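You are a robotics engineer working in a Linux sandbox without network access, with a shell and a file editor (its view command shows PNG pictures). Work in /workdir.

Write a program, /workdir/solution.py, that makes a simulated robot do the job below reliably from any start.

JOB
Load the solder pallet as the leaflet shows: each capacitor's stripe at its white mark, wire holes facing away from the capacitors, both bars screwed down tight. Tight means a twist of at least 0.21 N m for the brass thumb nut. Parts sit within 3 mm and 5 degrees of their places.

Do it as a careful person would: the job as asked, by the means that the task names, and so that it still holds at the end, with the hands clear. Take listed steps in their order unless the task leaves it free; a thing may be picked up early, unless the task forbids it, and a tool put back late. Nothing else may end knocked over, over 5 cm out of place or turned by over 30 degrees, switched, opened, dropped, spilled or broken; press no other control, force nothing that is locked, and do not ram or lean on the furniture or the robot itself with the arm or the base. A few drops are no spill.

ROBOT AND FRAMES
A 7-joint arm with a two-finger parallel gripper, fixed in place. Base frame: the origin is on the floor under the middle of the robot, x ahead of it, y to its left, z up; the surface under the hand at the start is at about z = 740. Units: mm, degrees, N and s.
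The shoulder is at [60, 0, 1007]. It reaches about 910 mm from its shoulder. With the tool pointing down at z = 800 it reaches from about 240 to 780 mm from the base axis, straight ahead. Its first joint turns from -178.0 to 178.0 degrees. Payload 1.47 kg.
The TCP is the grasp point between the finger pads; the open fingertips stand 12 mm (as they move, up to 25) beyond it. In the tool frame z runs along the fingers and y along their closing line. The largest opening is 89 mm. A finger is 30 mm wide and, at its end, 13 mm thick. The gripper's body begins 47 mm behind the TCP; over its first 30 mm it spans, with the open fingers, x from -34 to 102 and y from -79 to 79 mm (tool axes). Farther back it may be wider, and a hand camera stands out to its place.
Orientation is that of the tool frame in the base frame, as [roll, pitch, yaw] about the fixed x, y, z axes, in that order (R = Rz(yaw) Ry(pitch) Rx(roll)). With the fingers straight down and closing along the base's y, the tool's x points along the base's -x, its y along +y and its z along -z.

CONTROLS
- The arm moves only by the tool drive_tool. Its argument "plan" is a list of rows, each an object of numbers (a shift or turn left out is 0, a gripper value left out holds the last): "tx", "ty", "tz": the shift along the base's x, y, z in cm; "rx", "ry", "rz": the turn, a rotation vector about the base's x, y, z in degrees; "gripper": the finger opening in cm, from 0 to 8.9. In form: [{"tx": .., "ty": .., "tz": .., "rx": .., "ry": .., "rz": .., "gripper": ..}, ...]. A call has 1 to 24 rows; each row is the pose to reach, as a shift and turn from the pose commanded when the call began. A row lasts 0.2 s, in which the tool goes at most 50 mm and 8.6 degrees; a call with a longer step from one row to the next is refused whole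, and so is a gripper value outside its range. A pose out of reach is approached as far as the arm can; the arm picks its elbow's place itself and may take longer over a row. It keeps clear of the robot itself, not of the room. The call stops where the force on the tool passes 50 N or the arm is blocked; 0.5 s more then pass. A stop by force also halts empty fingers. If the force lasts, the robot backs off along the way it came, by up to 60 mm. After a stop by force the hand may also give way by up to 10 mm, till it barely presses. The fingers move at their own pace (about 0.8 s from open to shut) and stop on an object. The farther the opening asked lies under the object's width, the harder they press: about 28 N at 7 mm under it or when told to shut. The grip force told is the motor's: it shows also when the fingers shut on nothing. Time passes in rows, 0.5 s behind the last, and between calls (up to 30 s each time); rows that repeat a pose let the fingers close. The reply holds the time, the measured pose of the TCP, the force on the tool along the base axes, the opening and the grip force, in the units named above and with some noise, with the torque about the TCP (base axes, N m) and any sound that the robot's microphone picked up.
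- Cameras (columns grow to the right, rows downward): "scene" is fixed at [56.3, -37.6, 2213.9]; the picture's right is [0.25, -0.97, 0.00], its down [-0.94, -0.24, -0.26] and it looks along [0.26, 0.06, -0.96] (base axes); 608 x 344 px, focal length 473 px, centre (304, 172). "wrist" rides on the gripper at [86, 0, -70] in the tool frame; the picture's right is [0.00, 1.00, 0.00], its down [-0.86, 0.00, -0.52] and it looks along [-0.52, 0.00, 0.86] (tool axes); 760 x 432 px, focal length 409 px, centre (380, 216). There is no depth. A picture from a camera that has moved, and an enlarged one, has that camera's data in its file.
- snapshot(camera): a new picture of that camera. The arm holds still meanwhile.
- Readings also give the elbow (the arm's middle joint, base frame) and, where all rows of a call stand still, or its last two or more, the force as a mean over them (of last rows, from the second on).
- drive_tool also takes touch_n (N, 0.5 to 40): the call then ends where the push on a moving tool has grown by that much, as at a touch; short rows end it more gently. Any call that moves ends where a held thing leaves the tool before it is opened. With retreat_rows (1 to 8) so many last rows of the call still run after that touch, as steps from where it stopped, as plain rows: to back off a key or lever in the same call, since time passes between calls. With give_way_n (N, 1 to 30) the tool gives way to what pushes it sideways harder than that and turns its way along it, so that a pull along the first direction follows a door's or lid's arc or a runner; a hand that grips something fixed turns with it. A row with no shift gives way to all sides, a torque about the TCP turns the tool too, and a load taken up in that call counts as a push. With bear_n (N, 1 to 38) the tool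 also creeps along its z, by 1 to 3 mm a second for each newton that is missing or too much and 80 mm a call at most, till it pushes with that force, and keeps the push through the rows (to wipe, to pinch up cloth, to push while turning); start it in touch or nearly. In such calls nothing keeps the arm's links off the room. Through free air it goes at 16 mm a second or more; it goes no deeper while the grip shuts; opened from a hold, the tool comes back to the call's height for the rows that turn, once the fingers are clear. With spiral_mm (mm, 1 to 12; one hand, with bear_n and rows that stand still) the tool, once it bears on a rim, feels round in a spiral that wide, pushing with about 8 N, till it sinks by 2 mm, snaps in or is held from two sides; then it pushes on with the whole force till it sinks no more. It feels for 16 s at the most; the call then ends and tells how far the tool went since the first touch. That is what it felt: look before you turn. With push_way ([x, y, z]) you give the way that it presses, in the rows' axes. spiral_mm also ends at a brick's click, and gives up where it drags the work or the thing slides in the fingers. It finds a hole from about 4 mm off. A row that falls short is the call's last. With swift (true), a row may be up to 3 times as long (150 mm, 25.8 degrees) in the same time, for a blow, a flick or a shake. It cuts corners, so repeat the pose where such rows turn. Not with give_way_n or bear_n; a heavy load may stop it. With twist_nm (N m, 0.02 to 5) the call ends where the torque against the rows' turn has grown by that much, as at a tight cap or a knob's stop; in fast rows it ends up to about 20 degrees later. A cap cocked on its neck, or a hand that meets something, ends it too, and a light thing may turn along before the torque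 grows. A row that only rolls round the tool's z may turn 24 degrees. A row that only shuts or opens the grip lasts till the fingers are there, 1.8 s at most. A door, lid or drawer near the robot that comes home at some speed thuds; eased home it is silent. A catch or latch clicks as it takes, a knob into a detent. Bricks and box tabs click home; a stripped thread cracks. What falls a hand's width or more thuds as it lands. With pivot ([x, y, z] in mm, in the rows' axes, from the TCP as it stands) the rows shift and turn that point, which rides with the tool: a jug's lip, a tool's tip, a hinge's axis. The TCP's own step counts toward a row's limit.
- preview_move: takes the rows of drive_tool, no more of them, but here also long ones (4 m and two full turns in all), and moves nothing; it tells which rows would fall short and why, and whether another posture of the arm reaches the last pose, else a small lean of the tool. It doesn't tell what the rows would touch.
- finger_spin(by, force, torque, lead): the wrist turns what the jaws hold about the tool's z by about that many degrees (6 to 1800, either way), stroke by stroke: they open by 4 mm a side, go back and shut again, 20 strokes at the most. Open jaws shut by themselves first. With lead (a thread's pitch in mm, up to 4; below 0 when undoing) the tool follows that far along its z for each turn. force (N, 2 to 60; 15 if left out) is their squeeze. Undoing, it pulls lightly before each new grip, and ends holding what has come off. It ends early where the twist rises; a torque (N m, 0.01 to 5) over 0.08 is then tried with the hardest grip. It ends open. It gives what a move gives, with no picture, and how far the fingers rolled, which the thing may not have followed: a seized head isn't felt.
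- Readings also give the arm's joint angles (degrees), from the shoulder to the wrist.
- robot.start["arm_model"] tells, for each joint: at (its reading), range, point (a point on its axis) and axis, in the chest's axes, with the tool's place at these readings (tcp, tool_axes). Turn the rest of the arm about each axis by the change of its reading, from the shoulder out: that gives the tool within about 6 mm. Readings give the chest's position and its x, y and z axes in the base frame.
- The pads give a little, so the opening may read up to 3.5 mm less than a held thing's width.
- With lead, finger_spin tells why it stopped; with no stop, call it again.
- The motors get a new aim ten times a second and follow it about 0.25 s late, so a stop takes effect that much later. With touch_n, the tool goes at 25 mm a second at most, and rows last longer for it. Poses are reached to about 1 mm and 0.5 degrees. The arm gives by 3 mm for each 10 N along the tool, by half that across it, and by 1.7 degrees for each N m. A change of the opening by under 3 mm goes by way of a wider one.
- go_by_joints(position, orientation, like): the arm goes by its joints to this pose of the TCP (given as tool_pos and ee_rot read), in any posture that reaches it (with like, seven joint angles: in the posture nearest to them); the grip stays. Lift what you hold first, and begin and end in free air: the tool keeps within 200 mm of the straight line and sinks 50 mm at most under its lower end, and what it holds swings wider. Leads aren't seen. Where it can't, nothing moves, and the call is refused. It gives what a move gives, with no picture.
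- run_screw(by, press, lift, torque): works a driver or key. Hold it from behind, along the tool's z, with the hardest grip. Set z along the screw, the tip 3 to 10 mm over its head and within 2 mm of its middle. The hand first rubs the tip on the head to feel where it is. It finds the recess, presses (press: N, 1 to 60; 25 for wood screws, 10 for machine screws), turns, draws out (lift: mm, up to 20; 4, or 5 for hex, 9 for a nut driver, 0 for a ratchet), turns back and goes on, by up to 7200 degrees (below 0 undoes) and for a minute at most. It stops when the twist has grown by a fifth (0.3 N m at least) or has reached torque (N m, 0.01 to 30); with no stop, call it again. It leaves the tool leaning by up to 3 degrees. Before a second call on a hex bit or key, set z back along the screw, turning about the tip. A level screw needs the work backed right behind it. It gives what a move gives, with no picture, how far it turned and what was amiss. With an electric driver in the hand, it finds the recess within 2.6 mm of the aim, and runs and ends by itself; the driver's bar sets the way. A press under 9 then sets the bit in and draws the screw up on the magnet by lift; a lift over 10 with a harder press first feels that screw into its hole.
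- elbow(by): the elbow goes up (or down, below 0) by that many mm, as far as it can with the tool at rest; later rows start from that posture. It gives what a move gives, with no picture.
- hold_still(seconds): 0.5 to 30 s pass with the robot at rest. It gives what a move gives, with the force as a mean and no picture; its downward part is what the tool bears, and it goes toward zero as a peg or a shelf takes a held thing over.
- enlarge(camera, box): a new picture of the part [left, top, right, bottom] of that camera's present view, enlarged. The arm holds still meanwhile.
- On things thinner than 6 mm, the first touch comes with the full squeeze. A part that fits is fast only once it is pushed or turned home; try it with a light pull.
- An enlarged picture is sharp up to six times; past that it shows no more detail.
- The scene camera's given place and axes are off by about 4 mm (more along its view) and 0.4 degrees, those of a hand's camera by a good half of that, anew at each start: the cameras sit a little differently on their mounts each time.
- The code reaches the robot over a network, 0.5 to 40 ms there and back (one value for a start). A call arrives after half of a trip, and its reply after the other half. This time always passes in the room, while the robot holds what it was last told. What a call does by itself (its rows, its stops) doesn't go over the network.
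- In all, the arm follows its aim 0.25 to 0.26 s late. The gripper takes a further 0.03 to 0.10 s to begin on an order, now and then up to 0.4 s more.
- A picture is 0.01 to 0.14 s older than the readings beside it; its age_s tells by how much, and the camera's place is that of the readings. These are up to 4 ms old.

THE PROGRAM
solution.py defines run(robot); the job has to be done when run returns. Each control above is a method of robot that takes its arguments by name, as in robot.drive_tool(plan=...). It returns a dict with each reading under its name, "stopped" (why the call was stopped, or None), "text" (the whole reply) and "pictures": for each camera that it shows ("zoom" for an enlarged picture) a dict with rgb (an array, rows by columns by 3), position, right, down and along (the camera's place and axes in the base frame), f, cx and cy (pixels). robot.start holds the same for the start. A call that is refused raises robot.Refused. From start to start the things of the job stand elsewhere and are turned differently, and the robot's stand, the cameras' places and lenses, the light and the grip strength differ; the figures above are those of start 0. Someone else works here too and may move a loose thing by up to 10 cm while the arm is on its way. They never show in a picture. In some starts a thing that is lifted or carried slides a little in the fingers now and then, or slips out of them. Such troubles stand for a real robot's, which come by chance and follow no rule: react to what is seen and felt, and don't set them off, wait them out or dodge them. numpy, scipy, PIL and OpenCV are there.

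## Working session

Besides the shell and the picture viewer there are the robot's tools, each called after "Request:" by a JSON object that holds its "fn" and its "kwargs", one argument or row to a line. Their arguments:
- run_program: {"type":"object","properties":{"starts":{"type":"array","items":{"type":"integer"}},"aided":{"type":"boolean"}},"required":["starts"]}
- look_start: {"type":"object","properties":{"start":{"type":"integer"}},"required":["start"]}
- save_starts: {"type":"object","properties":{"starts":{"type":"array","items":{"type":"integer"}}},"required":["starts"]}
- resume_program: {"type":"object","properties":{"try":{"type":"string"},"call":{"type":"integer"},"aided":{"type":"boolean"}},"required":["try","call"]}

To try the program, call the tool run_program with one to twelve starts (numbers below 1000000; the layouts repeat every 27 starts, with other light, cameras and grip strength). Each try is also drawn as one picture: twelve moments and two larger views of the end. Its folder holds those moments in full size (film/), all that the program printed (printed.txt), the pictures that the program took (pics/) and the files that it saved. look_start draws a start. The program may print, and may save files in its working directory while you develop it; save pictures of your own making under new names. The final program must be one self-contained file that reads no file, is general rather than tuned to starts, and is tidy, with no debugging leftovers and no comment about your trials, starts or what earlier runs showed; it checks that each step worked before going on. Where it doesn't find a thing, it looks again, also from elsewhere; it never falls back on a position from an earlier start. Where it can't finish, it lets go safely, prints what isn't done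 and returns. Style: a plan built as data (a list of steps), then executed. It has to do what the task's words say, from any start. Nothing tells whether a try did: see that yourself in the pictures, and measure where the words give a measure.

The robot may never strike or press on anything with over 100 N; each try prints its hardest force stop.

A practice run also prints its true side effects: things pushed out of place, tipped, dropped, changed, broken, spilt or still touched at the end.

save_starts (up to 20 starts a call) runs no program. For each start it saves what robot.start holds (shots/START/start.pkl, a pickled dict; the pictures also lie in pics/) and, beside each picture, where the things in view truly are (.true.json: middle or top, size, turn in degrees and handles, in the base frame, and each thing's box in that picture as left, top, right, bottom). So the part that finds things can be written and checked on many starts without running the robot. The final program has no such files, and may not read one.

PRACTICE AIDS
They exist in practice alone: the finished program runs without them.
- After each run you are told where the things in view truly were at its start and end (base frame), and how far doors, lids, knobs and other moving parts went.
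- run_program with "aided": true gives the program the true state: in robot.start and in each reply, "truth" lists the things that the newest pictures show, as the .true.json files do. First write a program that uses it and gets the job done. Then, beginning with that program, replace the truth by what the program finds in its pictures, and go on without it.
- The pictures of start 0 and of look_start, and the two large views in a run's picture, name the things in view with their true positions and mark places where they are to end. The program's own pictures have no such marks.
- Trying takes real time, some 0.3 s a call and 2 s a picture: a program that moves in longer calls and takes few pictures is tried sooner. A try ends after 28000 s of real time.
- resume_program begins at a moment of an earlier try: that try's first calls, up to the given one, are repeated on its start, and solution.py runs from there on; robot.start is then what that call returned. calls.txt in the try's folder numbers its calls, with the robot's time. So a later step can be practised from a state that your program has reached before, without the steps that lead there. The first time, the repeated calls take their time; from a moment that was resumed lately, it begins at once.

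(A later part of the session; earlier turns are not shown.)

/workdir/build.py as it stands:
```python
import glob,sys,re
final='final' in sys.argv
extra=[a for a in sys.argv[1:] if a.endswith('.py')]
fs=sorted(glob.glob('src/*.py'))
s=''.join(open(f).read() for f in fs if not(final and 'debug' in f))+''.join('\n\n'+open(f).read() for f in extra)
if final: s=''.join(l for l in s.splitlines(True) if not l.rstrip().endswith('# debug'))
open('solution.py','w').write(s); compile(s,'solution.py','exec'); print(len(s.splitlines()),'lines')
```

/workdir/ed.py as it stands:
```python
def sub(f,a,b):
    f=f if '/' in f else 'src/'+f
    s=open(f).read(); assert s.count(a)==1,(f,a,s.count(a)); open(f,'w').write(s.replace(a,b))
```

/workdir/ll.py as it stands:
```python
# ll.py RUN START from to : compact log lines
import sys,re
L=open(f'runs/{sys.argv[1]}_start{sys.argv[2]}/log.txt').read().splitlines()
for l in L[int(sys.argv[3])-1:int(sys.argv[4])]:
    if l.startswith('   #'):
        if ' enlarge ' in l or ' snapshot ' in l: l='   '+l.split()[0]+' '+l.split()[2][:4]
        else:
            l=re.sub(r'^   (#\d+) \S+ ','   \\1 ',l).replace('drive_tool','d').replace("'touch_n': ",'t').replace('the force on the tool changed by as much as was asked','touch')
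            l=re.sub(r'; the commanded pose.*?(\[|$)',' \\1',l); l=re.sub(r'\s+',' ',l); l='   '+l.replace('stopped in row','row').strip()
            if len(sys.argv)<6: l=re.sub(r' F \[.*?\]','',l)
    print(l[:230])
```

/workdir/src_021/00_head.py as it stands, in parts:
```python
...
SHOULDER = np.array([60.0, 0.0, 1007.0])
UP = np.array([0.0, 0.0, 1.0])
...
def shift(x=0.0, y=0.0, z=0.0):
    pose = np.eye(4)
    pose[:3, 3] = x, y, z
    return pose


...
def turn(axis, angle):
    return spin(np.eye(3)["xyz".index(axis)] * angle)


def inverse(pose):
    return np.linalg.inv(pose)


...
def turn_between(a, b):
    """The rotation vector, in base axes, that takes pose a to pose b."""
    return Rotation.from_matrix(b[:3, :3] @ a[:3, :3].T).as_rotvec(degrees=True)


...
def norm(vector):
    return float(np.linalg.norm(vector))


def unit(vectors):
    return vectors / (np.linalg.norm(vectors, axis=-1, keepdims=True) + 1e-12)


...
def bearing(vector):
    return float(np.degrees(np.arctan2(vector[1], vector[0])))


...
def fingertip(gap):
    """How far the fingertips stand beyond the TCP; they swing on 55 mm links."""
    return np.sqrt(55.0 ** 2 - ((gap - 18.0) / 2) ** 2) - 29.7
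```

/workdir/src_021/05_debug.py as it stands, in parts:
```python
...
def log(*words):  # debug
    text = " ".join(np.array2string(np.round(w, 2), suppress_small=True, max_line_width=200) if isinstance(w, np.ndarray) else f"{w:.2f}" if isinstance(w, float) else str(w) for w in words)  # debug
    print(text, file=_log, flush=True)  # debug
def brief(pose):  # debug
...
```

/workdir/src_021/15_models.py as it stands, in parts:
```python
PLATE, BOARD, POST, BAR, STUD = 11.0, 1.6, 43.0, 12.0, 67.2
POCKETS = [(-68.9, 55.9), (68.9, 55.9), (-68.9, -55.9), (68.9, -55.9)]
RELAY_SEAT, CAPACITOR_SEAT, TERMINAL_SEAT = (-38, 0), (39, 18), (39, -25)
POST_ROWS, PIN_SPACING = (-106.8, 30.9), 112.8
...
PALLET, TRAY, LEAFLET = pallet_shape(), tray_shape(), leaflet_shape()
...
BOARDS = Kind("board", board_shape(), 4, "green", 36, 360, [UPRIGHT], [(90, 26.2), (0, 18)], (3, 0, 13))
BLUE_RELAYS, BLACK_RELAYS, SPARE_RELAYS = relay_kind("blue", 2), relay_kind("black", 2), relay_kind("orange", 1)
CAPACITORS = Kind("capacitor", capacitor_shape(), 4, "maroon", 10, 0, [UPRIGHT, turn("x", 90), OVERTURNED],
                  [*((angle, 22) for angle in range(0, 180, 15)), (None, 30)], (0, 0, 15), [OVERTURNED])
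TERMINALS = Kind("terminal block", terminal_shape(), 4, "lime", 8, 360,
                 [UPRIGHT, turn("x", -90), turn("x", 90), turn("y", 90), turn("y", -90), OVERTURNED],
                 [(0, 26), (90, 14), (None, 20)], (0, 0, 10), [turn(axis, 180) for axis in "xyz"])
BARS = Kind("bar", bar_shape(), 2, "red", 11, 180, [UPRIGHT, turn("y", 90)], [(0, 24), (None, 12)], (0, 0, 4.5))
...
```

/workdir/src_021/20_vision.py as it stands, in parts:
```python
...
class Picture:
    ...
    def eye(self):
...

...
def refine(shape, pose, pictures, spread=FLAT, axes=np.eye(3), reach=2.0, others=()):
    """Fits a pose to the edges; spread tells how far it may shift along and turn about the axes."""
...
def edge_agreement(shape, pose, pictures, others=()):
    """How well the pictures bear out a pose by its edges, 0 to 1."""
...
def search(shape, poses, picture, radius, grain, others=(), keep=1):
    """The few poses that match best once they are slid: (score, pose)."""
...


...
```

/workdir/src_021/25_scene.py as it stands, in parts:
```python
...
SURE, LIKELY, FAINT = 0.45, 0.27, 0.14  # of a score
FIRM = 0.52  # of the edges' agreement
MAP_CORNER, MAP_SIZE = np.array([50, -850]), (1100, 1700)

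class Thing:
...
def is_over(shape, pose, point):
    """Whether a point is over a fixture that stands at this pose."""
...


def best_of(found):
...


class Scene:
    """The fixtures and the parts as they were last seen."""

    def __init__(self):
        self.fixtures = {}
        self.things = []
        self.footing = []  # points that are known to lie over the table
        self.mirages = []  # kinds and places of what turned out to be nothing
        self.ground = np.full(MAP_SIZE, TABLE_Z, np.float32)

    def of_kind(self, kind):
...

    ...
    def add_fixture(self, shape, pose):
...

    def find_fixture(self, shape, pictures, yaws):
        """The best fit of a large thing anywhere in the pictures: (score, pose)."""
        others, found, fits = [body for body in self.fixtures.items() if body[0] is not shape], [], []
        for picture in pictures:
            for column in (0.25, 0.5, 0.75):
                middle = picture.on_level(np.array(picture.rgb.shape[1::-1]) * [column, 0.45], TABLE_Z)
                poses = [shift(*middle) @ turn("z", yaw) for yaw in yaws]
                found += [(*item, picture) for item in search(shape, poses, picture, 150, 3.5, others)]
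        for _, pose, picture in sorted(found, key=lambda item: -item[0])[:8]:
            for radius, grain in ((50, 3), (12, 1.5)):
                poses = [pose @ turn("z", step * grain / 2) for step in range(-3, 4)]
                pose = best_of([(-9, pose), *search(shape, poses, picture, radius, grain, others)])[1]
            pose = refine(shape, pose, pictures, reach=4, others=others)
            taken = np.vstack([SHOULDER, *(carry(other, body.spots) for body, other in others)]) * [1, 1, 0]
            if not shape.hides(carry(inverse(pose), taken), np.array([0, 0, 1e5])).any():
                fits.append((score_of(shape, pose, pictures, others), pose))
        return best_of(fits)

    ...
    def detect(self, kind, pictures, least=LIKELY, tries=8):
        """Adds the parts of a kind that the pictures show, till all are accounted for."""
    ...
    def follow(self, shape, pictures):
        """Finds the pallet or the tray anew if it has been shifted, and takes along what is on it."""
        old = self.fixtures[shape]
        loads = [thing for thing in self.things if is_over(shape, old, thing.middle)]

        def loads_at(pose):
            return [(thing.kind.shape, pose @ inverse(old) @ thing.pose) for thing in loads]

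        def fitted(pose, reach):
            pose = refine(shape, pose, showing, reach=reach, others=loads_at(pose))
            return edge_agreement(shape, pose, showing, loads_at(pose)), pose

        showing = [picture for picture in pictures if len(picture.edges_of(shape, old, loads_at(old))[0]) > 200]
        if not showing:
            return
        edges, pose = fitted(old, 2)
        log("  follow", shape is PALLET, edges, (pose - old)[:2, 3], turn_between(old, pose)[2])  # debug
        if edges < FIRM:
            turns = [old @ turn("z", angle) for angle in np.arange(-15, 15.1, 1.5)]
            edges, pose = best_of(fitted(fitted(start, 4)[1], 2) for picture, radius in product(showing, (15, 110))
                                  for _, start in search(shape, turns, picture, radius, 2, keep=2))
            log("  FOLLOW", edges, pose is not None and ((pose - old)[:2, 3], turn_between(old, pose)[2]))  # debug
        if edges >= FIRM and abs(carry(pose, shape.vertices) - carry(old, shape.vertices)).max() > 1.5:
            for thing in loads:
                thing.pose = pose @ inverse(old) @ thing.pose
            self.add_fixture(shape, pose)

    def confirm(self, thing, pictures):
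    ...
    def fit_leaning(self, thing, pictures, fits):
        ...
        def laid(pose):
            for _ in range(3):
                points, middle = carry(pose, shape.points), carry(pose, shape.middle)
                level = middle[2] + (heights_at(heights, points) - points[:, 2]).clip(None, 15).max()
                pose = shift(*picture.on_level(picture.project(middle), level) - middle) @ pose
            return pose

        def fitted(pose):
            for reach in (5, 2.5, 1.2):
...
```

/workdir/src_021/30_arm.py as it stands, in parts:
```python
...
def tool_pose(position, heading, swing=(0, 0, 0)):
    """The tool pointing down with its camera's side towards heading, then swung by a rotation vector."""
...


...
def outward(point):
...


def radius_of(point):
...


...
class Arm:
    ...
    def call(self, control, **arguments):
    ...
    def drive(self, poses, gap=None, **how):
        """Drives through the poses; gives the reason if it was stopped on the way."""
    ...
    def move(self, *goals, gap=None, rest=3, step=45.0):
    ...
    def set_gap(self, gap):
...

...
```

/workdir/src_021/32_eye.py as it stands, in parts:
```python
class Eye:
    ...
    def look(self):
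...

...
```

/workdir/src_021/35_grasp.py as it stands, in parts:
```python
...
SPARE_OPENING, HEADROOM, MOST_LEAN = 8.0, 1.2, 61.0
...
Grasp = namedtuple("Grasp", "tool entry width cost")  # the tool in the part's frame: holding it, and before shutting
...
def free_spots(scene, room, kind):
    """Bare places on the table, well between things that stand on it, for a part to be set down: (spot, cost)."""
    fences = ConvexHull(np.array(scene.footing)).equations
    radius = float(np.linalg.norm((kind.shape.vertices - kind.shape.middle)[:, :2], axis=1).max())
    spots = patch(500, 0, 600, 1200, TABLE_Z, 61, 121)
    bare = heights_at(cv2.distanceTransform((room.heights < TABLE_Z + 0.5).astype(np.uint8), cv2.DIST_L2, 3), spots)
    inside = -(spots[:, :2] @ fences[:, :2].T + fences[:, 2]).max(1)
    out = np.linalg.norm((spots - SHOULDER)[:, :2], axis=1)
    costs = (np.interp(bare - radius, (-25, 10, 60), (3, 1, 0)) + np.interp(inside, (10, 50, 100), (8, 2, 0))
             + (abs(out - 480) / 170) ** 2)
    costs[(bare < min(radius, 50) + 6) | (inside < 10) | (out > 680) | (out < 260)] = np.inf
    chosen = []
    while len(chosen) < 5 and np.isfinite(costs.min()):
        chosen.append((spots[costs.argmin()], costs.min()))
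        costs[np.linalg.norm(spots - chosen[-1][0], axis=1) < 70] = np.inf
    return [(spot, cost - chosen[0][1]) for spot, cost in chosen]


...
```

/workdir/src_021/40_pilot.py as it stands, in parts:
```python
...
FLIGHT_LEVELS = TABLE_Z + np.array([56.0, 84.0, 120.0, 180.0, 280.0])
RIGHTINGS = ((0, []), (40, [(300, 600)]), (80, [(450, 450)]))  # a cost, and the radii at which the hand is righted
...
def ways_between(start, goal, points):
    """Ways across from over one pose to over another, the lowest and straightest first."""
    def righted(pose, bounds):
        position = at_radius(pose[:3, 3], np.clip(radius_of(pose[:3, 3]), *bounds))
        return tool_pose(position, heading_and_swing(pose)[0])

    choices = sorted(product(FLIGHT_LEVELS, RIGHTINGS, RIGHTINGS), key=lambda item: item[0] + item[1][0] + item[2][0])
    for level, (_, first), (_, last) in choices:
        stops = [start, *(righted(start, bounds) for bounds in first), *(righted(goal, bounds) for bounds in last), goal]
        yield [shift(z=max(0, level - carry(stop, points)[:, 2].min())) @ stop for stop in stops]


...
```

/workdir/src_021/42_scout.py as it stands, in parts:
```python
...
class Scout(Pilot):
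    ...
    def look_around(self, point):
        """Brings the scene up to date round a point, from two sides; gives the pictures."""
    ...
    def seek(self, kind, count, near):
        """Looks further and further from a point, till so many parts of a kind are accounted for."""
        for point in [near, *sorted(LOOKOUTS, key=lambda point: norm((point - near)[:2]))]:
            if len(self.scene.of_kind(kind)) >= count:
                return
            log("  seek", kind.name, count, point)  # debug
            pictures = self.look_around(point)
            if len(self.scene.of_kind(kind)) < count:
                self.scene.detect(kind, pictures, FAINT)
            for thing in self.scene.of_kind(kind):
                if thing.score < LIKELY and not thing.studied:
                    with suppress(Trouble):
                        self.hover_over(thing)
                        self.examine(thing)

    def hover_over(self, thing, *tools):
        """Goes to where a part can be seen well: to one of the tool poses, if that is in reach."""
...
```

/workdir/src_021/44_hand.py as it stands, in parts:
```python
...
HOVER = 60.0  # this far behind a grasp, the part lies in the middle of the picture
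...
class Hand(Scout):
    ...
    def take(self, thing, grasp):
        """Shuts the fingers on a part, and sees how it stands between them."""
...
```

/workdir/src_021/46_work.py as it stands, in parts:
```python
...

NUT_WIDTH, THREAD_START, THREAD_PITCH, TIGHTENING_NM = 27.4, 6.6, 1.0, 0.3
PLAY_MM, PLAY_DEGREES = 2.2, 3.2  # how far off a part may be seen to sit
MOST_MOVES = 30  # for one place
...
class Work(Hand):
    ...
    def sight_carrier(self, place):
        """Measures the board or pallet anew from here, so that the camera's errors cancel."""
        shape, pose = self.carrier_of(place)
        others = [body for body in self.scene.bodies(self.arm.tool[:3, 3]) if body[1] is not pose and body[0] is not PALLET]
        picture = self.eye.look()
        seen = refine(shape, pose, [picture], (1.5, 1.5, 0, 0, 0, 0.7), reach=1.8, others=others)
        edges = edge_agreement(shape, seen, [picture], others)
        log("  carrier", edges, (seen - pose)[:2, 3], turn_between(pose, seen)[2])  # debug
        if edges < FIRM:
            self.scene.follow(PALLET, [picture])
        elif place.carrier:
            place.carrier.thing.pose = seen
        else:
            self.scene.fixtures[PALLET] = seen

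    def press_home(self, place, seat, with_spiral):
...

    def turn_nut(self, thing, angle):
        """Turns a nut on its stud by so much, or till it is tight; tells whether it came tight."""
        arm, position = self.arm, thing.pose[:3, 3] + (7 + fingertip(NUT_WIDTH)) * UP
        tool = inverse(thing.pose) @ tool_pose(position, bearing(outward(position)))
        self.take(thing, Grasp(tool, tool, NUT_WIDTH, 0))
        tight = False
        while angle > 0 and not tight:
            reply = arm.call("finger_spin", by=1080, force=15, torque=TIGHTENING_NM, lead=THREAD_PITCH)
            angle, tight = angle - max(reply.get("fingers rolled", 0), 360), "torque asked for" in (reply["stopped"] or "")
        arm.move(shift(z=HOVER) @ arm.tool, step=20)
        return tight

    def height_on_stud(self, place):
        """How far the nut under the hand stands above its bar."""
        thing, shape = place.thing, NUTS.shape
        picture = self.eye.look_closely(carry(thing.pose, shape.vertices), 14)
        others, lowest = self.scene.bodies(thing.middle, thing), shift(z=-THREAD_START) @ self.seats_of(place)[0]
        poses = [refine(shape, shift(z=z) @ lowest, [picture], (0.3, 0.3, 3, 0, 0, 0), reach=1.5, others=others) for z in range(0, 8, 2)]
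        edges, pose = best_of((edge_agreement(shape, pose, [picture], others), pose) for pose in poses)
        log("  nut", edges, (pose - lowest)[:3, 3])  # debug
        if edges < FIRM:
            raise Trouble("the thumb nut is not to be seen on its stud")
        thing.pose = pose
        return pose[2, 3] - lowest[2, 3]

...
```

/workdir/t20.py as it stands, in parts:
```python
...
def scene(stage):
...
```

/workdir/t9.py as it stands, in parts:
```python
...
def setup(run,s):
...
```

```bash
cd /workdir && python - <<'E'
from ed import sub
# --- scene: refit + shift_fixture
sub('25_scene.py', '''FIRM = 0.52  # of the edges' agreement
''', '''CLEAR, FIRM = 0.75, 0.52  # of the edges' agreement
''')
sub('25_scene.py', '''    def find_fixture(self, shape, pictures, yaws):''', '''    def shift_fixture(self, shape, pose):
        """Notes a new pose of the pallet or the tray, and takes along what is on it."""
        old = self.fixtures[shape]
        for thing in self.things:
            if is_over(shape, old, thing.middle):
                thing.pose = pose @ inverse(old) @ thing.pose
        self.add_fixture(shape, pose)

    def find_fixture(self, shape, pictures, yaws):''')
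sub('25_scene.py', '''        """Finds the pallet or the tray anew if it has been shifted, and takes along what is on it."""''', '''        """Finds the pallet or the tray anew if it has been shifted."""''')
sub('25_scene.py', '''        if edges < FIRM:
            turns = [old @ turn("z", angle) for angle in np.arange(-15, 15.1, 1.5)]
            edges, pose = best_of(fitted(fitted(start, 4)[1], 2) for picture, radius in product(showing, (15, 110))
                                  for _, start in search(shape, turns, picture, radius, 2, keep=2))
''', '''        if edges < CLEAR:
            turns = [old @ turn("z", angle) for angle in np.arange(-15, 15.1, 1.5)]
            starts = [start for picture, radius in product(showing, (15, 110))
                      for _, start in search(shape, turns, picture, radius, 2, keep=2)]
            edges, pose = best_of([(edges, pose), *(fitted(fitted(start, 4)[1], 2) for start in starts)])
''')
sub('25_scene.py', '''            for thing in loads:
                thing.pose = pose @ inverse(old) @ thing.pose
            self.add_fixture(shape, pose)
''', '''            self.shift_fixture(shape, pose)
''')
sub('46_work.py', '''        picture = self.eye.look()
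        seen = refine(shape, pose, [picture], (1.5, 1.5, 0, 0, 0, 0.7), reach=1.8, others=others)
        edges = edge_agreement(shape, seen, [picture], others)
        log("  carrier", edges, (seen - pose)[:2, 3], turn_between(pose, seen)[2])  # debug
        if edges < FIRM:
            self.scene.follow(PALLET, [picture])
        elif place.carrier:
            place.carrier.thing.pose = seen
        else:
            self.scene.fixtures[PALLET] = seen
''', '''        picture = self.eye.look()
        edges, seen = fit_nearby(shape, pose, picture, others)
        log("  carrier", edges, (seen - pose)[:2, 3], turn_between(pose, seen)[2])  # debug
        if edges < FIRM:
            self.scene.follow(PALLET, [picture])
        elif place.carrier:
            place.carrier.thing.pose = seen
        else:
            self.scene.shift_fixture(PALLET, seen)
''')
sub('25_scene.py', '''class Scene:
''', '''def fit_nearby(shape, pose, picture, others):
    """Fits a board or the pallet round its known pose, and more widely if that is not clear: (agreement, pose)."""
    def fitted(start):
        seen = refine(shape, start, [picture], (1.5, 1.5, 0, 0, 0, 0.7), reach=1.8, others=others)
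        return edge_agreement(shape, seen, [picture], others), seen

    fits = [fitted(pose)]
    if fits[0][0] < CLEAR:
        turns = [pose @ turn("z", angle) for angle in range(-3, 4)]
        fits += [fitted(fitted(start)[1]) for _, start in search(shape, turns, picture, 12, 0.8, others, keep=3)]
    return best_of(fits)


class Scene:
''')
# --- way round the robot
sub('40_pilot.py', '''    choices = sorted(product(FLIGHT_LEVELS, RIGHTINGS, RIGHTINGS), key=lambda item: item[0] + item[1][0] + item[2][0])
    for level, (_, first), (_, last) in choices:
        stops = [start, *(righted(start, bounds) for bounds in first), *(righted(goal, bounds) for bounds in last), goal]
''', '''    halfway, ahead = (start + goal)[:3, 3] / 2, outward(start[:3, 3]) + outward(goal[:3, 3])
    past_robot = radius_of(halfway) < 250 and norm(ahead) < 1.6
    bypass = [tool_pose(SHOULDER * [1, 1, 0] + 380 * unit(ahead) + halfway[2] * UP, bearing(ahead))] * past_robot
    choices = sorted(product(FLIGHT_LEVELS, RIGHTINGS, RIGHTINGS), key=lambda item: item[0] + item[1][0] + item[2][0])
    for level, (_, first), (_, last) in choices:
        stops = [start, *(righted(start, bounds) for bounds in first), *bypass, *(righted(goal, bounds) for bounds in last), goal]
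''')
sub('42_scout.py', '''            pictures = self.look_around(point)
            if len(self.scene.of_kind(kind)) < count:
                self.scene.detect(kind, pictures, FAINT)
''', '''            with suppress(Trouble):
                pictures = self.look_around(point)
                if len(self.scene.of_kind(kind)) < count:
                    self.scene.detect(kind, pictures, FAINT)
''')
sub('35_grasp.py', 'np.interp(inside, (10, 50, 100), (8, 2, 0))', 'np.interp(inside, (10, 50, 100, 160), (9, 3, 1, 0))')
# --- nuts
s=open('src/46_work.py').read()
a=s.index('    def turn_nut(self'); b=s.index('    def height_on_stud')
s=s[:a]+'''    def spin_nut(self, angle, force):
        """Turns the nut between the fingers by so much, or till it turns hard; tells whether it came tight."""
        while angle > 20:
            reply = self.arm.call("finger_spin", by=min(angle, 1080), force=force, torque=TIGHTENING_NM, lead=THREAD_PITCH)
            if reply["stopped"]:
                return "torque asked for" in reply["stopped"]
            angle -= max(reply.get("fingers rolled", 0), 180)
        return False

    def withstands_stroke(self, tool):
        """Turns the nut slowly from a tool pose, with the hardest grip; tells whether it withstood the proof twist."""
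        arm = self.arm
        arm.move(tool)
        arm.set_gap(0)
        stopped = arm.drive([arm.tool @ turn("z", angle) for angle in range(2, 49, 2)], twist_nm=PROOF_NM)
        arm.set_gap(NUT_WIDTH + SPARE_OPENING)
        return "torque" in (stopped or "")

    def turn_nut(self, thing, height):
        """Turns a nut down its stud by a height, or till it is tight; tells whether it came tight."""
        position = thing.pose[:3, 3] + (7 + fingertip(NUT_WIDTH)) * UP
        tool = tool_pose(position, bearing(outward(position)))
        self.take(thing, Grasp(inverse(thing.pose) @ tool, inverse(thing.pose) @ tool, NUT_WIDTH, 0))
        tight = self.spin_nut(360 * height / THREAD_PITCH, 15)
        if not tight:  # weak fingers slip on a nut that is down before they feel the rise
            tool[2, 3] = max(position[2] - height, self.arm.tool[2, 3] - 1)
            tight = sum(self.withstands_stroke(tool) for _ in range(4)) >= 2
            self.spin_nut(120, 60)
        self.arm.move(shift(z=HOVER) @ self.arm.tool, step=20)
        return tight

'''+s[b:]
s=s.replace('''        for _ in range(3):
            try:
                tight = self.turn_nut(place.thing, 360 * (THREAD_START / THREAD_PITCH + 3))
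                self.sight_carrier(place)
                if self.height_on_stud(place) < 2 and tight:
                    return
''','''        height = THREAD_START
        for _ in range(6):
            try:
                tight = self.turn_nut(place.thing, max(height, 0.8))
                self.sight_carrier(place)
                height = self.height_on_stud(place)
                if tight and height < 2:
                    return
''')
s=s.replace('''NUT_WIDTH, THREAD_START, THREAD_PITCH, TIGHTENING_NM = 27.4, 6.6, 1.0, 0.3
''','''NUT_WIDTH, THREAD_START, THREAD_PITCH = 27.4, 6.6, 1.0
TIGHTENING_NM, PROOF_NM = 0.3, 0.25
''')
open('src/46_work.py','w').write(s)
E
cat > t33.py <<'E'
from t9 import *
pic,P,pal,L=setup('021',61)
for n,gap,(x,y) in ((747,60.6,POCKETS[0]),(750,60.6,POCKETS[1]),(759,21.5,POCKETS[1]),(770,21.5,POCKETS[1])):
    boards=[pal@shift(a,b,PLATE) for a,b in POCKETS]; B=pal@shift(x,y,PLATE); p=pic(n,gap)
    others=[(BARS.shape,pal@shift(a,0,POST)) for a in POST_ROWS]
    for b in boards: others+=[(BLUE_RELAYS.shape,b@shift(*RELAY_SEAT,BOARD)),(CAPACITORS.shape,b@shift(*CAPACITOR_SEAT,BOARD)),(TERMINALS.shape,b@shift(*TERMINAL_SEAT,BOARD))]
    t=time.time(); e,s=fit_nearby(BOARDS.shape,B,p,others); print(n,round(e,2),brief(s),(s-B)[:2,3].round(1),round(time.time()-t,2))
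    sc=Scene(); sc.add_fixture(PALLET,pal); sc.things=[Thing(BOARDS,b,1) for b in boards]; sc.follow(PALLET,[p]); print('   ',brief(sc.fixtures[PALLET]),brief(pal))
E
export OMP_NUM_THREADS=1 OPENBLAS_NUM_THREADS=1; python t33.py; python build.py; python chk.py | grep -v "unused local"
```

```text
747 0.83 (481.0 -11.1 751.0 | -90.8 lean 0.0) [-1.8  0.1] 0.06
  follow True 0.40 [-1.61  0.33] -0.30
  FOLLOW 0.56 (array([-3.63069273,  1.342285  ]), np.float64(-1.1621335196143359))
    (423.4 -78.9 740.0 | -91.1 lean 0.0) (427.0 -80.2 740.0 | -89.9 lean 0.0)
750 0.8 (478.3 -148.1 751.0 | -90.9 lean 0.0) [-4.7  0.9] 0.42
  follow True 0.38 [ 0.1  -0.08] -0.49
  FOLLOW 0.66 (array([-3.97534678,  1.02068519]), np.float64(-1.1192940471182518))
    (423.0 -79.2 740.0 | -91.0 lean 0.0) (427.0 -80.2 740.0 | -89.9 lean 0.0)
759 0.73 (477.9 -147.9 751.0 | -91.3 lean 0.0) [-5.1  1.1] 0.33
  follow True 0.43 [-0.83  0.27] -0.14
  FOLLOW 0.43 (array([-0.82909897,  0.26798946]), np.float64(-0.1448995820827517))
    (427.0 -80.2 740.0 | -89.9 lean 0.0) (427.0 -80.2 740.0 | -89.9 lean 0.0)
770 0.73 (477.6 -148.0 751.0 | -91.2 lean 0.0) [-5.4  1. ] 0.34
  follow True 0.41 [-1.18  0.22] -0.12
  FOLLOW 0.41 (array([-1.17844581,  0.22259761]), np.float64(-0.11678755544421186))
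    (427.0 -80.2 740.0 | -89.9 lean 0.0) (427.0 -80.2 740.0 | -89.9 lean 0.0)
2084 lines
unused {'run', '_pickle'}
unused methods set()
```

```bash
cd /workdir && python - <<'E'
from ed import sub
sub('46_work.py','''            tool[2, 3] = max(position[2] - height, self.arm.tool[2, 3] - 1)
            tight = sum(self.withstands_stroke(tool) for _ in range(4)) >= 2
''','''            tight = sum(self.withstands_stroke(shift(z=-height) @ tool) for _ in range(4)) >= 2
''')
E
python ll.py 021 106 480 575 F | cut -c1-175 | grep -v -E "snap$|elbow|follow"; echo; python ll.py 021 91 205 245 F | cut -c1-175
```

```text
  examine capacitor 0.60 (389.7 100.7 752.6 | -90.1 lean 0.0) free -0.05 (389.7 99.3 753.9 | -90.1 lean 1.2) rival 0.20
  stripe 0.65 (389.7 100.7 752.6 | -90.6 lean 0.0)
  sits the near left board [0.34 1.15 0.  ] [-0.   0.  -0.5]
STEP put a capacitor on the near right board cpu 35.49
  move 4.47 22 (301.1 281.6 778.3 | -180.0 lean 0.0) -> (388.6 -37.0 790.9 | 90.0 lean 0.0)
   #310 d 24 (336.5 207.6 843.9 | 70.3 lean 0.1) gap 59.60 F [-1.1, -1.1, -0.8] q [ 46 -12 -9 152 -3 40 -31]
   #311 d 18 (299.7 281.9 838.4 | 179.8 lean 0.3) gap 59.60 F [0.1, -0.2, -0.4] q [ 64 -7 -15 148 -3 38 -128]
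   #312 enla
  examine capacitor 0.57 (301.4 281.8 740.0 | -0.0 lean 0.0) free 0.00 (301.5 281.8 739.9 | -0.0 lean 0.1) rival 0.15
  stripe 1.11 (301.4 281.8 740.0 | -98.8 lean 0.0)
  sits the near right board [-87.13 318.77 -12.6 ] [ 0.    0.   -8.74]
  move 10.28 22 (296.5 281.2 778.3 | -173.8 lean 0.0) -> (431.3 -314.8 778.3 | -75.0 lean 0.0)
   #313 d 8 (294.1 280.3 798.5 | -173.6 lean 0.1) gap 29.80 F [-0.5, -0.2, 0.0] q [ 65 -1 -15 150 0 30 -136]
   #314 d 3 (297.7 281.9 798.9 | -173.6 lean 0.1) gap 29.80 F [-0.1, -0.1, -0.4] q [ 65 0 -15 150 0 31 -137]
   #315 d 3 (296.8 281.9 798.9 | -173.6 lean 0.1) gap 29.80 F [0.1, 0.2, 0.4] q [ 65 0 -15 150 0 31 -136]
   #316 d 3 (296.7 280.9 798.7 | -173.6 lean 0.1) gap 29.80 F [-0.4, 0.5, -0.1] q [ 65 -1 -15 150 0 31 -136]
   #317 d 6 {t6} (298.9 281.2 781.8 | -173.6 lean 0.1) gap 29.80 F [-0.5, -0.8, 1.1] q [ 65 3 -15 150 2 27 -138] row 6: touch
TROUBLE something is in the fingers' way at the capacitor
   #318 d 2 (298.5 280.9 821.9 | -173.6 lean 0.2) gap 29.80 F [0.0, -0.1, -0.9] q [ 64 -4 -15 149 -2 35 -136]
   #319 d 24 (271.6 286.5 936.3 | 28.6 lean 25.5) gap 88.90 F [0.2, -0.2, -0.5] q [ 41 -27 24 151 -18 49 49]
   #320 d 8 (264.6 287.8 963.7 | -10.5 lean 31.5) gap 88.90 F [0.9, 0.3, 0.1] q [ 35 -33 34 150 -16 52 85]
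   #323 d 23 (312.5 248.4 966.1 | 109.4 lean 30.9) gap 88.90 F [0.1, 0.6, 0.3] q [ 97 -59 -61 148 -26 55 -50]
  move 10.61 22 (298.0 282.5 778.3 | 171.3 lean 0.0) -> (430.0 -315.0 778.3 | -90.0 lean 0.0)
   #326 d 15 (299.2 281.2 839.0 | 171.1 lean 0.1) gap 59.90 F [0.5, 0.8, 0.4] q [ 62 -7 -13 148 -2 39 -120]
   #327 enla
  examine capacitor 0.70 (301.5 281.6 740.0 | -98.7 lean 0.0) free 0.00 (301.6 281.6 739.9 | -98.7 lean 0.1) rival 0.19
  stripe 1.08 (301.5 281.6 740.0 | -98.7 lean 0.0)
  sits the near right board [-87.07 318.59 -12.6 ] [ 0.    0.   -8.71]
  move 9.23 22 (292.2 278.0 778.3 | -158.7 lean 0.0) -> (435.0 -318.7 778.3 | -60.0 lean 0.0)
   #328 d 12 (291.9 279.7 799.4 | -158.7 lean 0.2) gap 30.00 F [0.1, -0.2, 0.1] q [ 64 -1 -14 150 0 31 -151]
   #329 d 3 (292.5 277.3 799.6 | -158.7 lean 0.2) gap 30.00 F [0.4, -0.2, -0.1] q [ 64 -2 -14 151 0 31 -151]
   #330 d 3 (291.6 277.3 798.4 | -158.7 lean 0.2) gap 30.00 F [-0.1, 0.3, 0.4] q [ 64 -1 -14 151 0 31 -151]
   #331 d 3 (291.6 278.4 799.3 | -158.7 lean 0.2) gap 30.00 F [-0.8, 0.0, 0.8] q [ 64 -1 -14 151 0 31 -151]
   #332 d 3 (292.7 277.5 799.7 | -158.7 lean 0.2) gap 30.00 F [1.2, 0.3, -0.4] q [ 64 -2 -14 151 0 31 -151]
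   #333 d 3 (291.8 278.4 799.5 | -158.7 lean 0.2) gap 30.00 F [-0.9, -0.5, -1.4] q [ 64 -2 -14 151 0 31 -151]
   #334 d 6 {t6} (293.0 277.8 781.6 | -158.7 lean 0.2) gap 30.00 F [0.2, 0.2, 1.0] q [ 64 2 -14 151 1 27 -152] row 6: touch
TROUBLE something is in the fingers' way at the capacitor
   #335 d 2 (292.4 276.5 820.4 | -158.7 lean 0.1) gap 30.00 F [0.2, -0.2, 0.4] q [ 63 -5 -13 150 -2 35 -150]
   #336 d 24 (271.9 286.6 931.2 | 42.8 lean 23.5) gap 89.00 F [0.1, -0.1, -0.4] q [ 41 -26 24 151 -16 48 33]
   #337 d 10 (265.3 290.2 965.6 | -10.6 lean 31.3) gap 89.00 F [0.1, 1.0, -0.6] q [ 31 -34 37 149 -13 52 83]
   #340 d 23 (314.9 247.7 965.7 | 109.5 lean 31.2) gap 89.00 F [-0.4, -0.4, -1.2] q [ 91 -51 -57 149 -15 52 -60]
  move 9.48 22 (292.2 278.0 778.3 | 21.3 lean 0.0) -> (440.0 -310.0 778.3 | -180.0 lean 0.0)
   #343 d 18 (292.1 277.5 836.6 | 21.4 lean 0.3) gap 60.20 F [-0.3, 0.3, 0.1] q [ 33 -8 17 149 4 39 26]
   #344 enla
  examine capacitor 0.55 (301.4 281.3 740.0 | -98.7 lean 0.0) free -0.00 (301.3 281.3 739.7 | -98.7 lean 0.1) rival 0.00
  stripe 1.11 (301.4 281.3 740.0 | -98.7 lean 0.0)
  sits the near right board [-87.1  318.31 -12.6 ] [ 0.    0.   -8.71]
  move 7.91 22 (296.5 282.1 778.3 | -8.7 lean 0.0) -> (430.0 -315.0 778.3 | 90.0 lean 0.0)
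   #345 d 12 (294.6 284.0 799.5 | -8.6 lean 0.1) gap 29.90 F [0.3, 0.2, -0.9] q [ 30 -1 20 150 0 31 59]
   #346 d 3 (297.0 280.5 799.8 | -8.6 lean 0.1) gap 29.90 F [0.2, -0.4, 0.8] q [ 30 -1 20 150 1 31 58]
   #347 d 3 (298.0 281.4 799.8 | -8.6 lean 0.1) gap 29.90 F [0.5, -0.2, -0.2] q [ 30 -1 20 150 0 31 58]
   #348 d 3 (297.0 282.6 798.8 | -8.6 lean 0.1) gap 29.90 F [-0.1, 0.2, 1.1] q [ 30 0 20 150 0 31 58]
   #349 d 3 (295.8 281.8 799.9 | -8.6 lean 0.1) gap 29.90 F [-1.5, 0.9, 0.3] q [ 30 -1 20 150 1 31 58]
   #350 d 3 (297.2 281.7 799.9 | -8.6 lean 0.1) gap 29.90 F [-0.1, 0.2, -0.4] q [ 30 -1 20 150 0 31 58]
   #351 d 6 {t6} (298.1 282.2 783.9 | -8.6 lean 0.2) gap 29.90 F [0.6, -0.4, -0.3] q [ 30 2 20 150 -2 28 60] row 6: touch
TROUBLE something is in the fingers' way at the capacitor
   #352 d 2 (296.2 281.2 820.0 | -8.6 lean 0.2) gap 29.90 F [0.1, 0.0, -0.4] q [ 30 -4 20 149 3 35 56]
   #353 d 10 (266.6 289.7 966.0 | -11.1 lean 31.2) gap 88.70 F [-0.2, 0.2, 0.0] q [ 31 -34 36 149 -14 52 83]
   #356 d 23 (313.5 245.6 965.3 | 109.5 lean 31.0) gap 88.70 F [-1.0, 0.2, 0.4] q [ 91 -52 -57 149 -17 52 -58]
  move 8.11 22 (296.5 282.1 778.3 | 171.3 lean 0.0) -> (430.0 -315.0 778.3 | -90.0 lean 0.0)
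   #359 d 15 (295.1 282.7 838.4 | 171.3 lean 0.1) gap 60.20 F [0.1, -0.4, 0.5] q [ 68 -7 -18 148 -3 39 -119]
   #360 enla
  examine capacitor 0.70 (301.4 281.5 740.0 | -98.7 lean 0.0) free 0.00 (301.6 281.5 739.8 | -98.7 lean 0.1) rival 0.21
  stripe 1.07 (301.4 281.5 740.0 | -98.5 lean 0.0)
  sits the near right board [-87.13 318.52 -12.6 ] [ 0.    0.   -8.46]
  move 9.78 22 (292.1 277.9 778.3 | 21.5 lean 0.0) -> (440.0 -310.0 778.3 | -180.0 lean 0.0)
   #361 d 24 (294.0 276.3 797.3 | 21.6 lean 0.0) gap 30.10 F [-0.5, -0.8, -1.0] q [ 54 -1 -4 151 0 30 28]
   #362 d 3 (294.0 276.1 797.5 | 21.6 lean 0.1) gap 30.10 F [0.0, 0.3, 0.3] q [ 54 -1 -4 151 0 30 28]
   #363 d 3 (292.1 278.3 799.7 | 21.7 lean 0.1) gap 30.10 F [0.2, 0.3, -0.3] q [ 54 -2 -4 151 0 31 29]
   #364 d 6 {t6} (291.2 279.3 779.9 | 21.6 lean 0.1) gap 30.10 F [-0.6, -0.4, -0.4] q [ 54 2 -4 151 0 27 28]
   #365 d 2 (291.2 279.3 779.9 | 21.7 lean 0.1) gap 21.70 F [0.0, 0.2, 0.4] q [ 54 2 -4 151 0 27 28]
   #366 enla
  in hand 0.64 [-0.09  0.14  0.03] [0. 0. 0.]
   #367 d 3 (291.0 278.6 787.8 | 21.6 lean 0.1) gap 21.70 F [0.6, 0.1, -1.0] q [ 54 0 -4 151 0 28 28]
   #368 d 24 (403.1 -155.6 862.2 | -127.8 lean 0.1) gap 21.70 F [-0.5, -0.2, 0.2] q [ 0 -9 -25 145 -6 44 108]
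   #369 d 13 (439.6 -310.8 825.1 | -180.0 lean 0.1) gap 21.70 F [0.1, -1.0, -0.3] q [ -7 18 -33 122 14 43 130]
   #370 enla
  hold 0.89 0.89 0.08 [-0.12  0.    0.03] [ 0.   -0.12  0.  ] was [-0.5   0.86  0.   10.16  0.86  0.5  -0.    0.21 -0.    0.   -1.   39.94]

  examine board 0.88 (371.8 50.2 751.0 | -90.1 lean 0.0) free 0.01 (371.8 50.0 750.6 | -90.1 lean 0.3) rival 0.00
  sits the near right pocket [ 0.32 -0.69 -0.  ] [-0.    0.   -0.11]
STEP put a blue relay on the far left board cpu 24.75
  move 7.24 32 (644.6 304.2 776.9 | 174.3 lean 0.0) -> (470.0 -250.0 776.9 | 90.0 lean 0.0)
   #127 d 17 (645.5 302.3 836.4 | 174.2 lean 0.1) gap 60.40 F [-0.7, -0.2, -0.1] q [ 19 46 13 73 -10 62 -142]
   #128 enla
  examine blue relay 0.91 (644.7 304.3 740.0 | 84.5 lean 0.0) free 0.00 (644.7 304.4 740.0 | 84.6 lean 0.0) rival 0.67
  sits the far left board [161.42  77.74 -12.6 ] [ 0.   0.  -5.6]
  move 6.80 32 (644.7 304.3 776.9 | 174.5 lean 0.0) -> (470.0 -250.0 776.9 | 90.0 lean 0.0)
   #129 d 8 (644.1 304.8 798.3 | 174.7 lean 0.1) gap 40.40 F [-0.4, 0.6, 1.2] q [ 19 49 13 75 -11 58 -141]
   #130 d 3 (644.8 304.3 798.5 | 174.7 lean 0.1) gap 40.40 F [-0.5, 0.6, 0.0] q [ 19 49 13 74 -11 58 -141]
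   #131 d 6 {t6} (645.2 303.3 776.7 | 174.7 lean 0.1) gap 40.40 F [-0.6, -0.1, -0.1] q [ 19 51 13 75 -12 56 -141]
   #132 d 2 (645.2 303.4 776.8 | 174.7 lean 0.1) gap 31.80 F [-0.3, -0.3, -0.3] q [ 19 51 13 75 -12 56 -141]
   #133 enla
  in hand 0.90 [ 0.34  0.31 -0.02] [-0.    0.    0.34]
   #134 d 3 (644.8 303.1 784.2 | 174.7 lean 0.1) gap 31.80 F [0.5, -0.1, -1.1] q [ 19 50 13 75 -12 56 -141]
   #135 d 24 (469.3 -251.6 861.7 | 89.6 lean 0.2) gap 31.80 F [-0.5, -0.5, -1.0] q [ -18 10 -14 123 3 47 -124]
   #136 d 6 (469.9 -251.4 821.9 | 89.7 lean 0.2) gap 31.80 F [0.2, 0.2, 0.6] q [ -19 15 -13 125 5 41 -125]
   #137 enla
  hold 0.89 0.92 0.56 [-0.07 -0.01  0.05] [-0.    0.62  0.  ] was [ 0.    1.   -0.    0.89  1.   -0.    0.    0.28  0.   -0.   -1.   36.79]
   #138 d 2 (469.2 -250.6 821.8 | 89.7 lean 0.2) gap 31.80 F [-1.0, -0.1, -0.9] q [ -19 15 -13 125 5 41 -124]
   #139 d 9 {t4} (470.3 -249.4 795.3 | 89.7 lean 0.4) gap 23.30 F [0.5, 0.5, 0.4] q [ -19 18 -12 126 6 36 -126] row 9: touch
TROUBLE the spot for the blue relay is not free
  seek blue relay 2 [ 470.26 -250.58  795.3 ]
   #140 d 2 (470.3 -249.4 820.6 | 89.7 lean 0.4) gap 23.30 F [0.2, 0.3, -0.4] q [ -19 14 -12 126 5 40 -125]
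   #141 d 24 (470.1 -218.9 949.1 | -67.5 lean 27.1) gap 88.80 F [-0.4, 0.7, 0.2] q [ -2 -5 -16 129 -35 53 73]
   #142 d 6 (470.3 -214.1 967.1 | -91.3 lean 31.1) gap 88.80 F [-0.5, 1.1, 0.5] q [ -2 -6 -13 129 -39 56 98]
   #143 snap
   #144 d 23 (438.1 -267.5 964.5 | 28.4 lean 30.8) gap 88.80 F [0.2, 0.1, 0.7] q [ 28 -22 -70 131 12 46 -78]
   #145 snap
  follow True 0.89 [-0.14 -0.73] -0.02
  blob blue relay [ 471. -237.] 0.90 (469.3 -249.4 740.0 | 3.5 lean 0.0)
  move 2.01 50 (469.3 -249.4 776.9 | 3.5 lean 0.0) -> (483.3 226.6 789.5 | -89.9 lean 0.0)
   #146 d 2 (438.1 -266.4 1019.7 | 28.4 lean 30.8) gap 88.80 F [0.1, 1.2, -0.2] q [ 23 -24 -63 126 9 54 -73]
   #147 d 2 (403.5 -242.3 1021.1 | 28.5 lean 30.8) gap 88.80 F [-0.2, 0.2, 0.0] q [ 13 -33 -53 133 3 55 -68]
   #148 go_by_joints 0 {'position': [402.86745543104195, -242.57351052050703, 1020.0], 'like': [-35.278826074048254, -11.146137423634201, -0.0, 120.05111524883826, -6.63820844
   #149 d 11 (468.9 -250.0 839.5 | 3.5 lean 0.2) gap 59.50 F [0.3, 0.7, -1.2] q [-28 12 -3 125 1 43 -35]
   #150 enla
  examine blue relay 0.90 (469.6 -249.7 740.0 | 3.6 lean 0.0) free 0.00 (469.4 -249.6 739.5 | 3.4 lean 0.3) rival 0.57
  sits the far left board [ -13.69 -476.27  -12.6 ] [  0.    -0.   -86.56]
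  move 1.80 50 (469.6 -249.7 776.9 | 3.6 lean 0.0) -> (483.3 226.6 789.5 | -89.9 lean 0.0)
```

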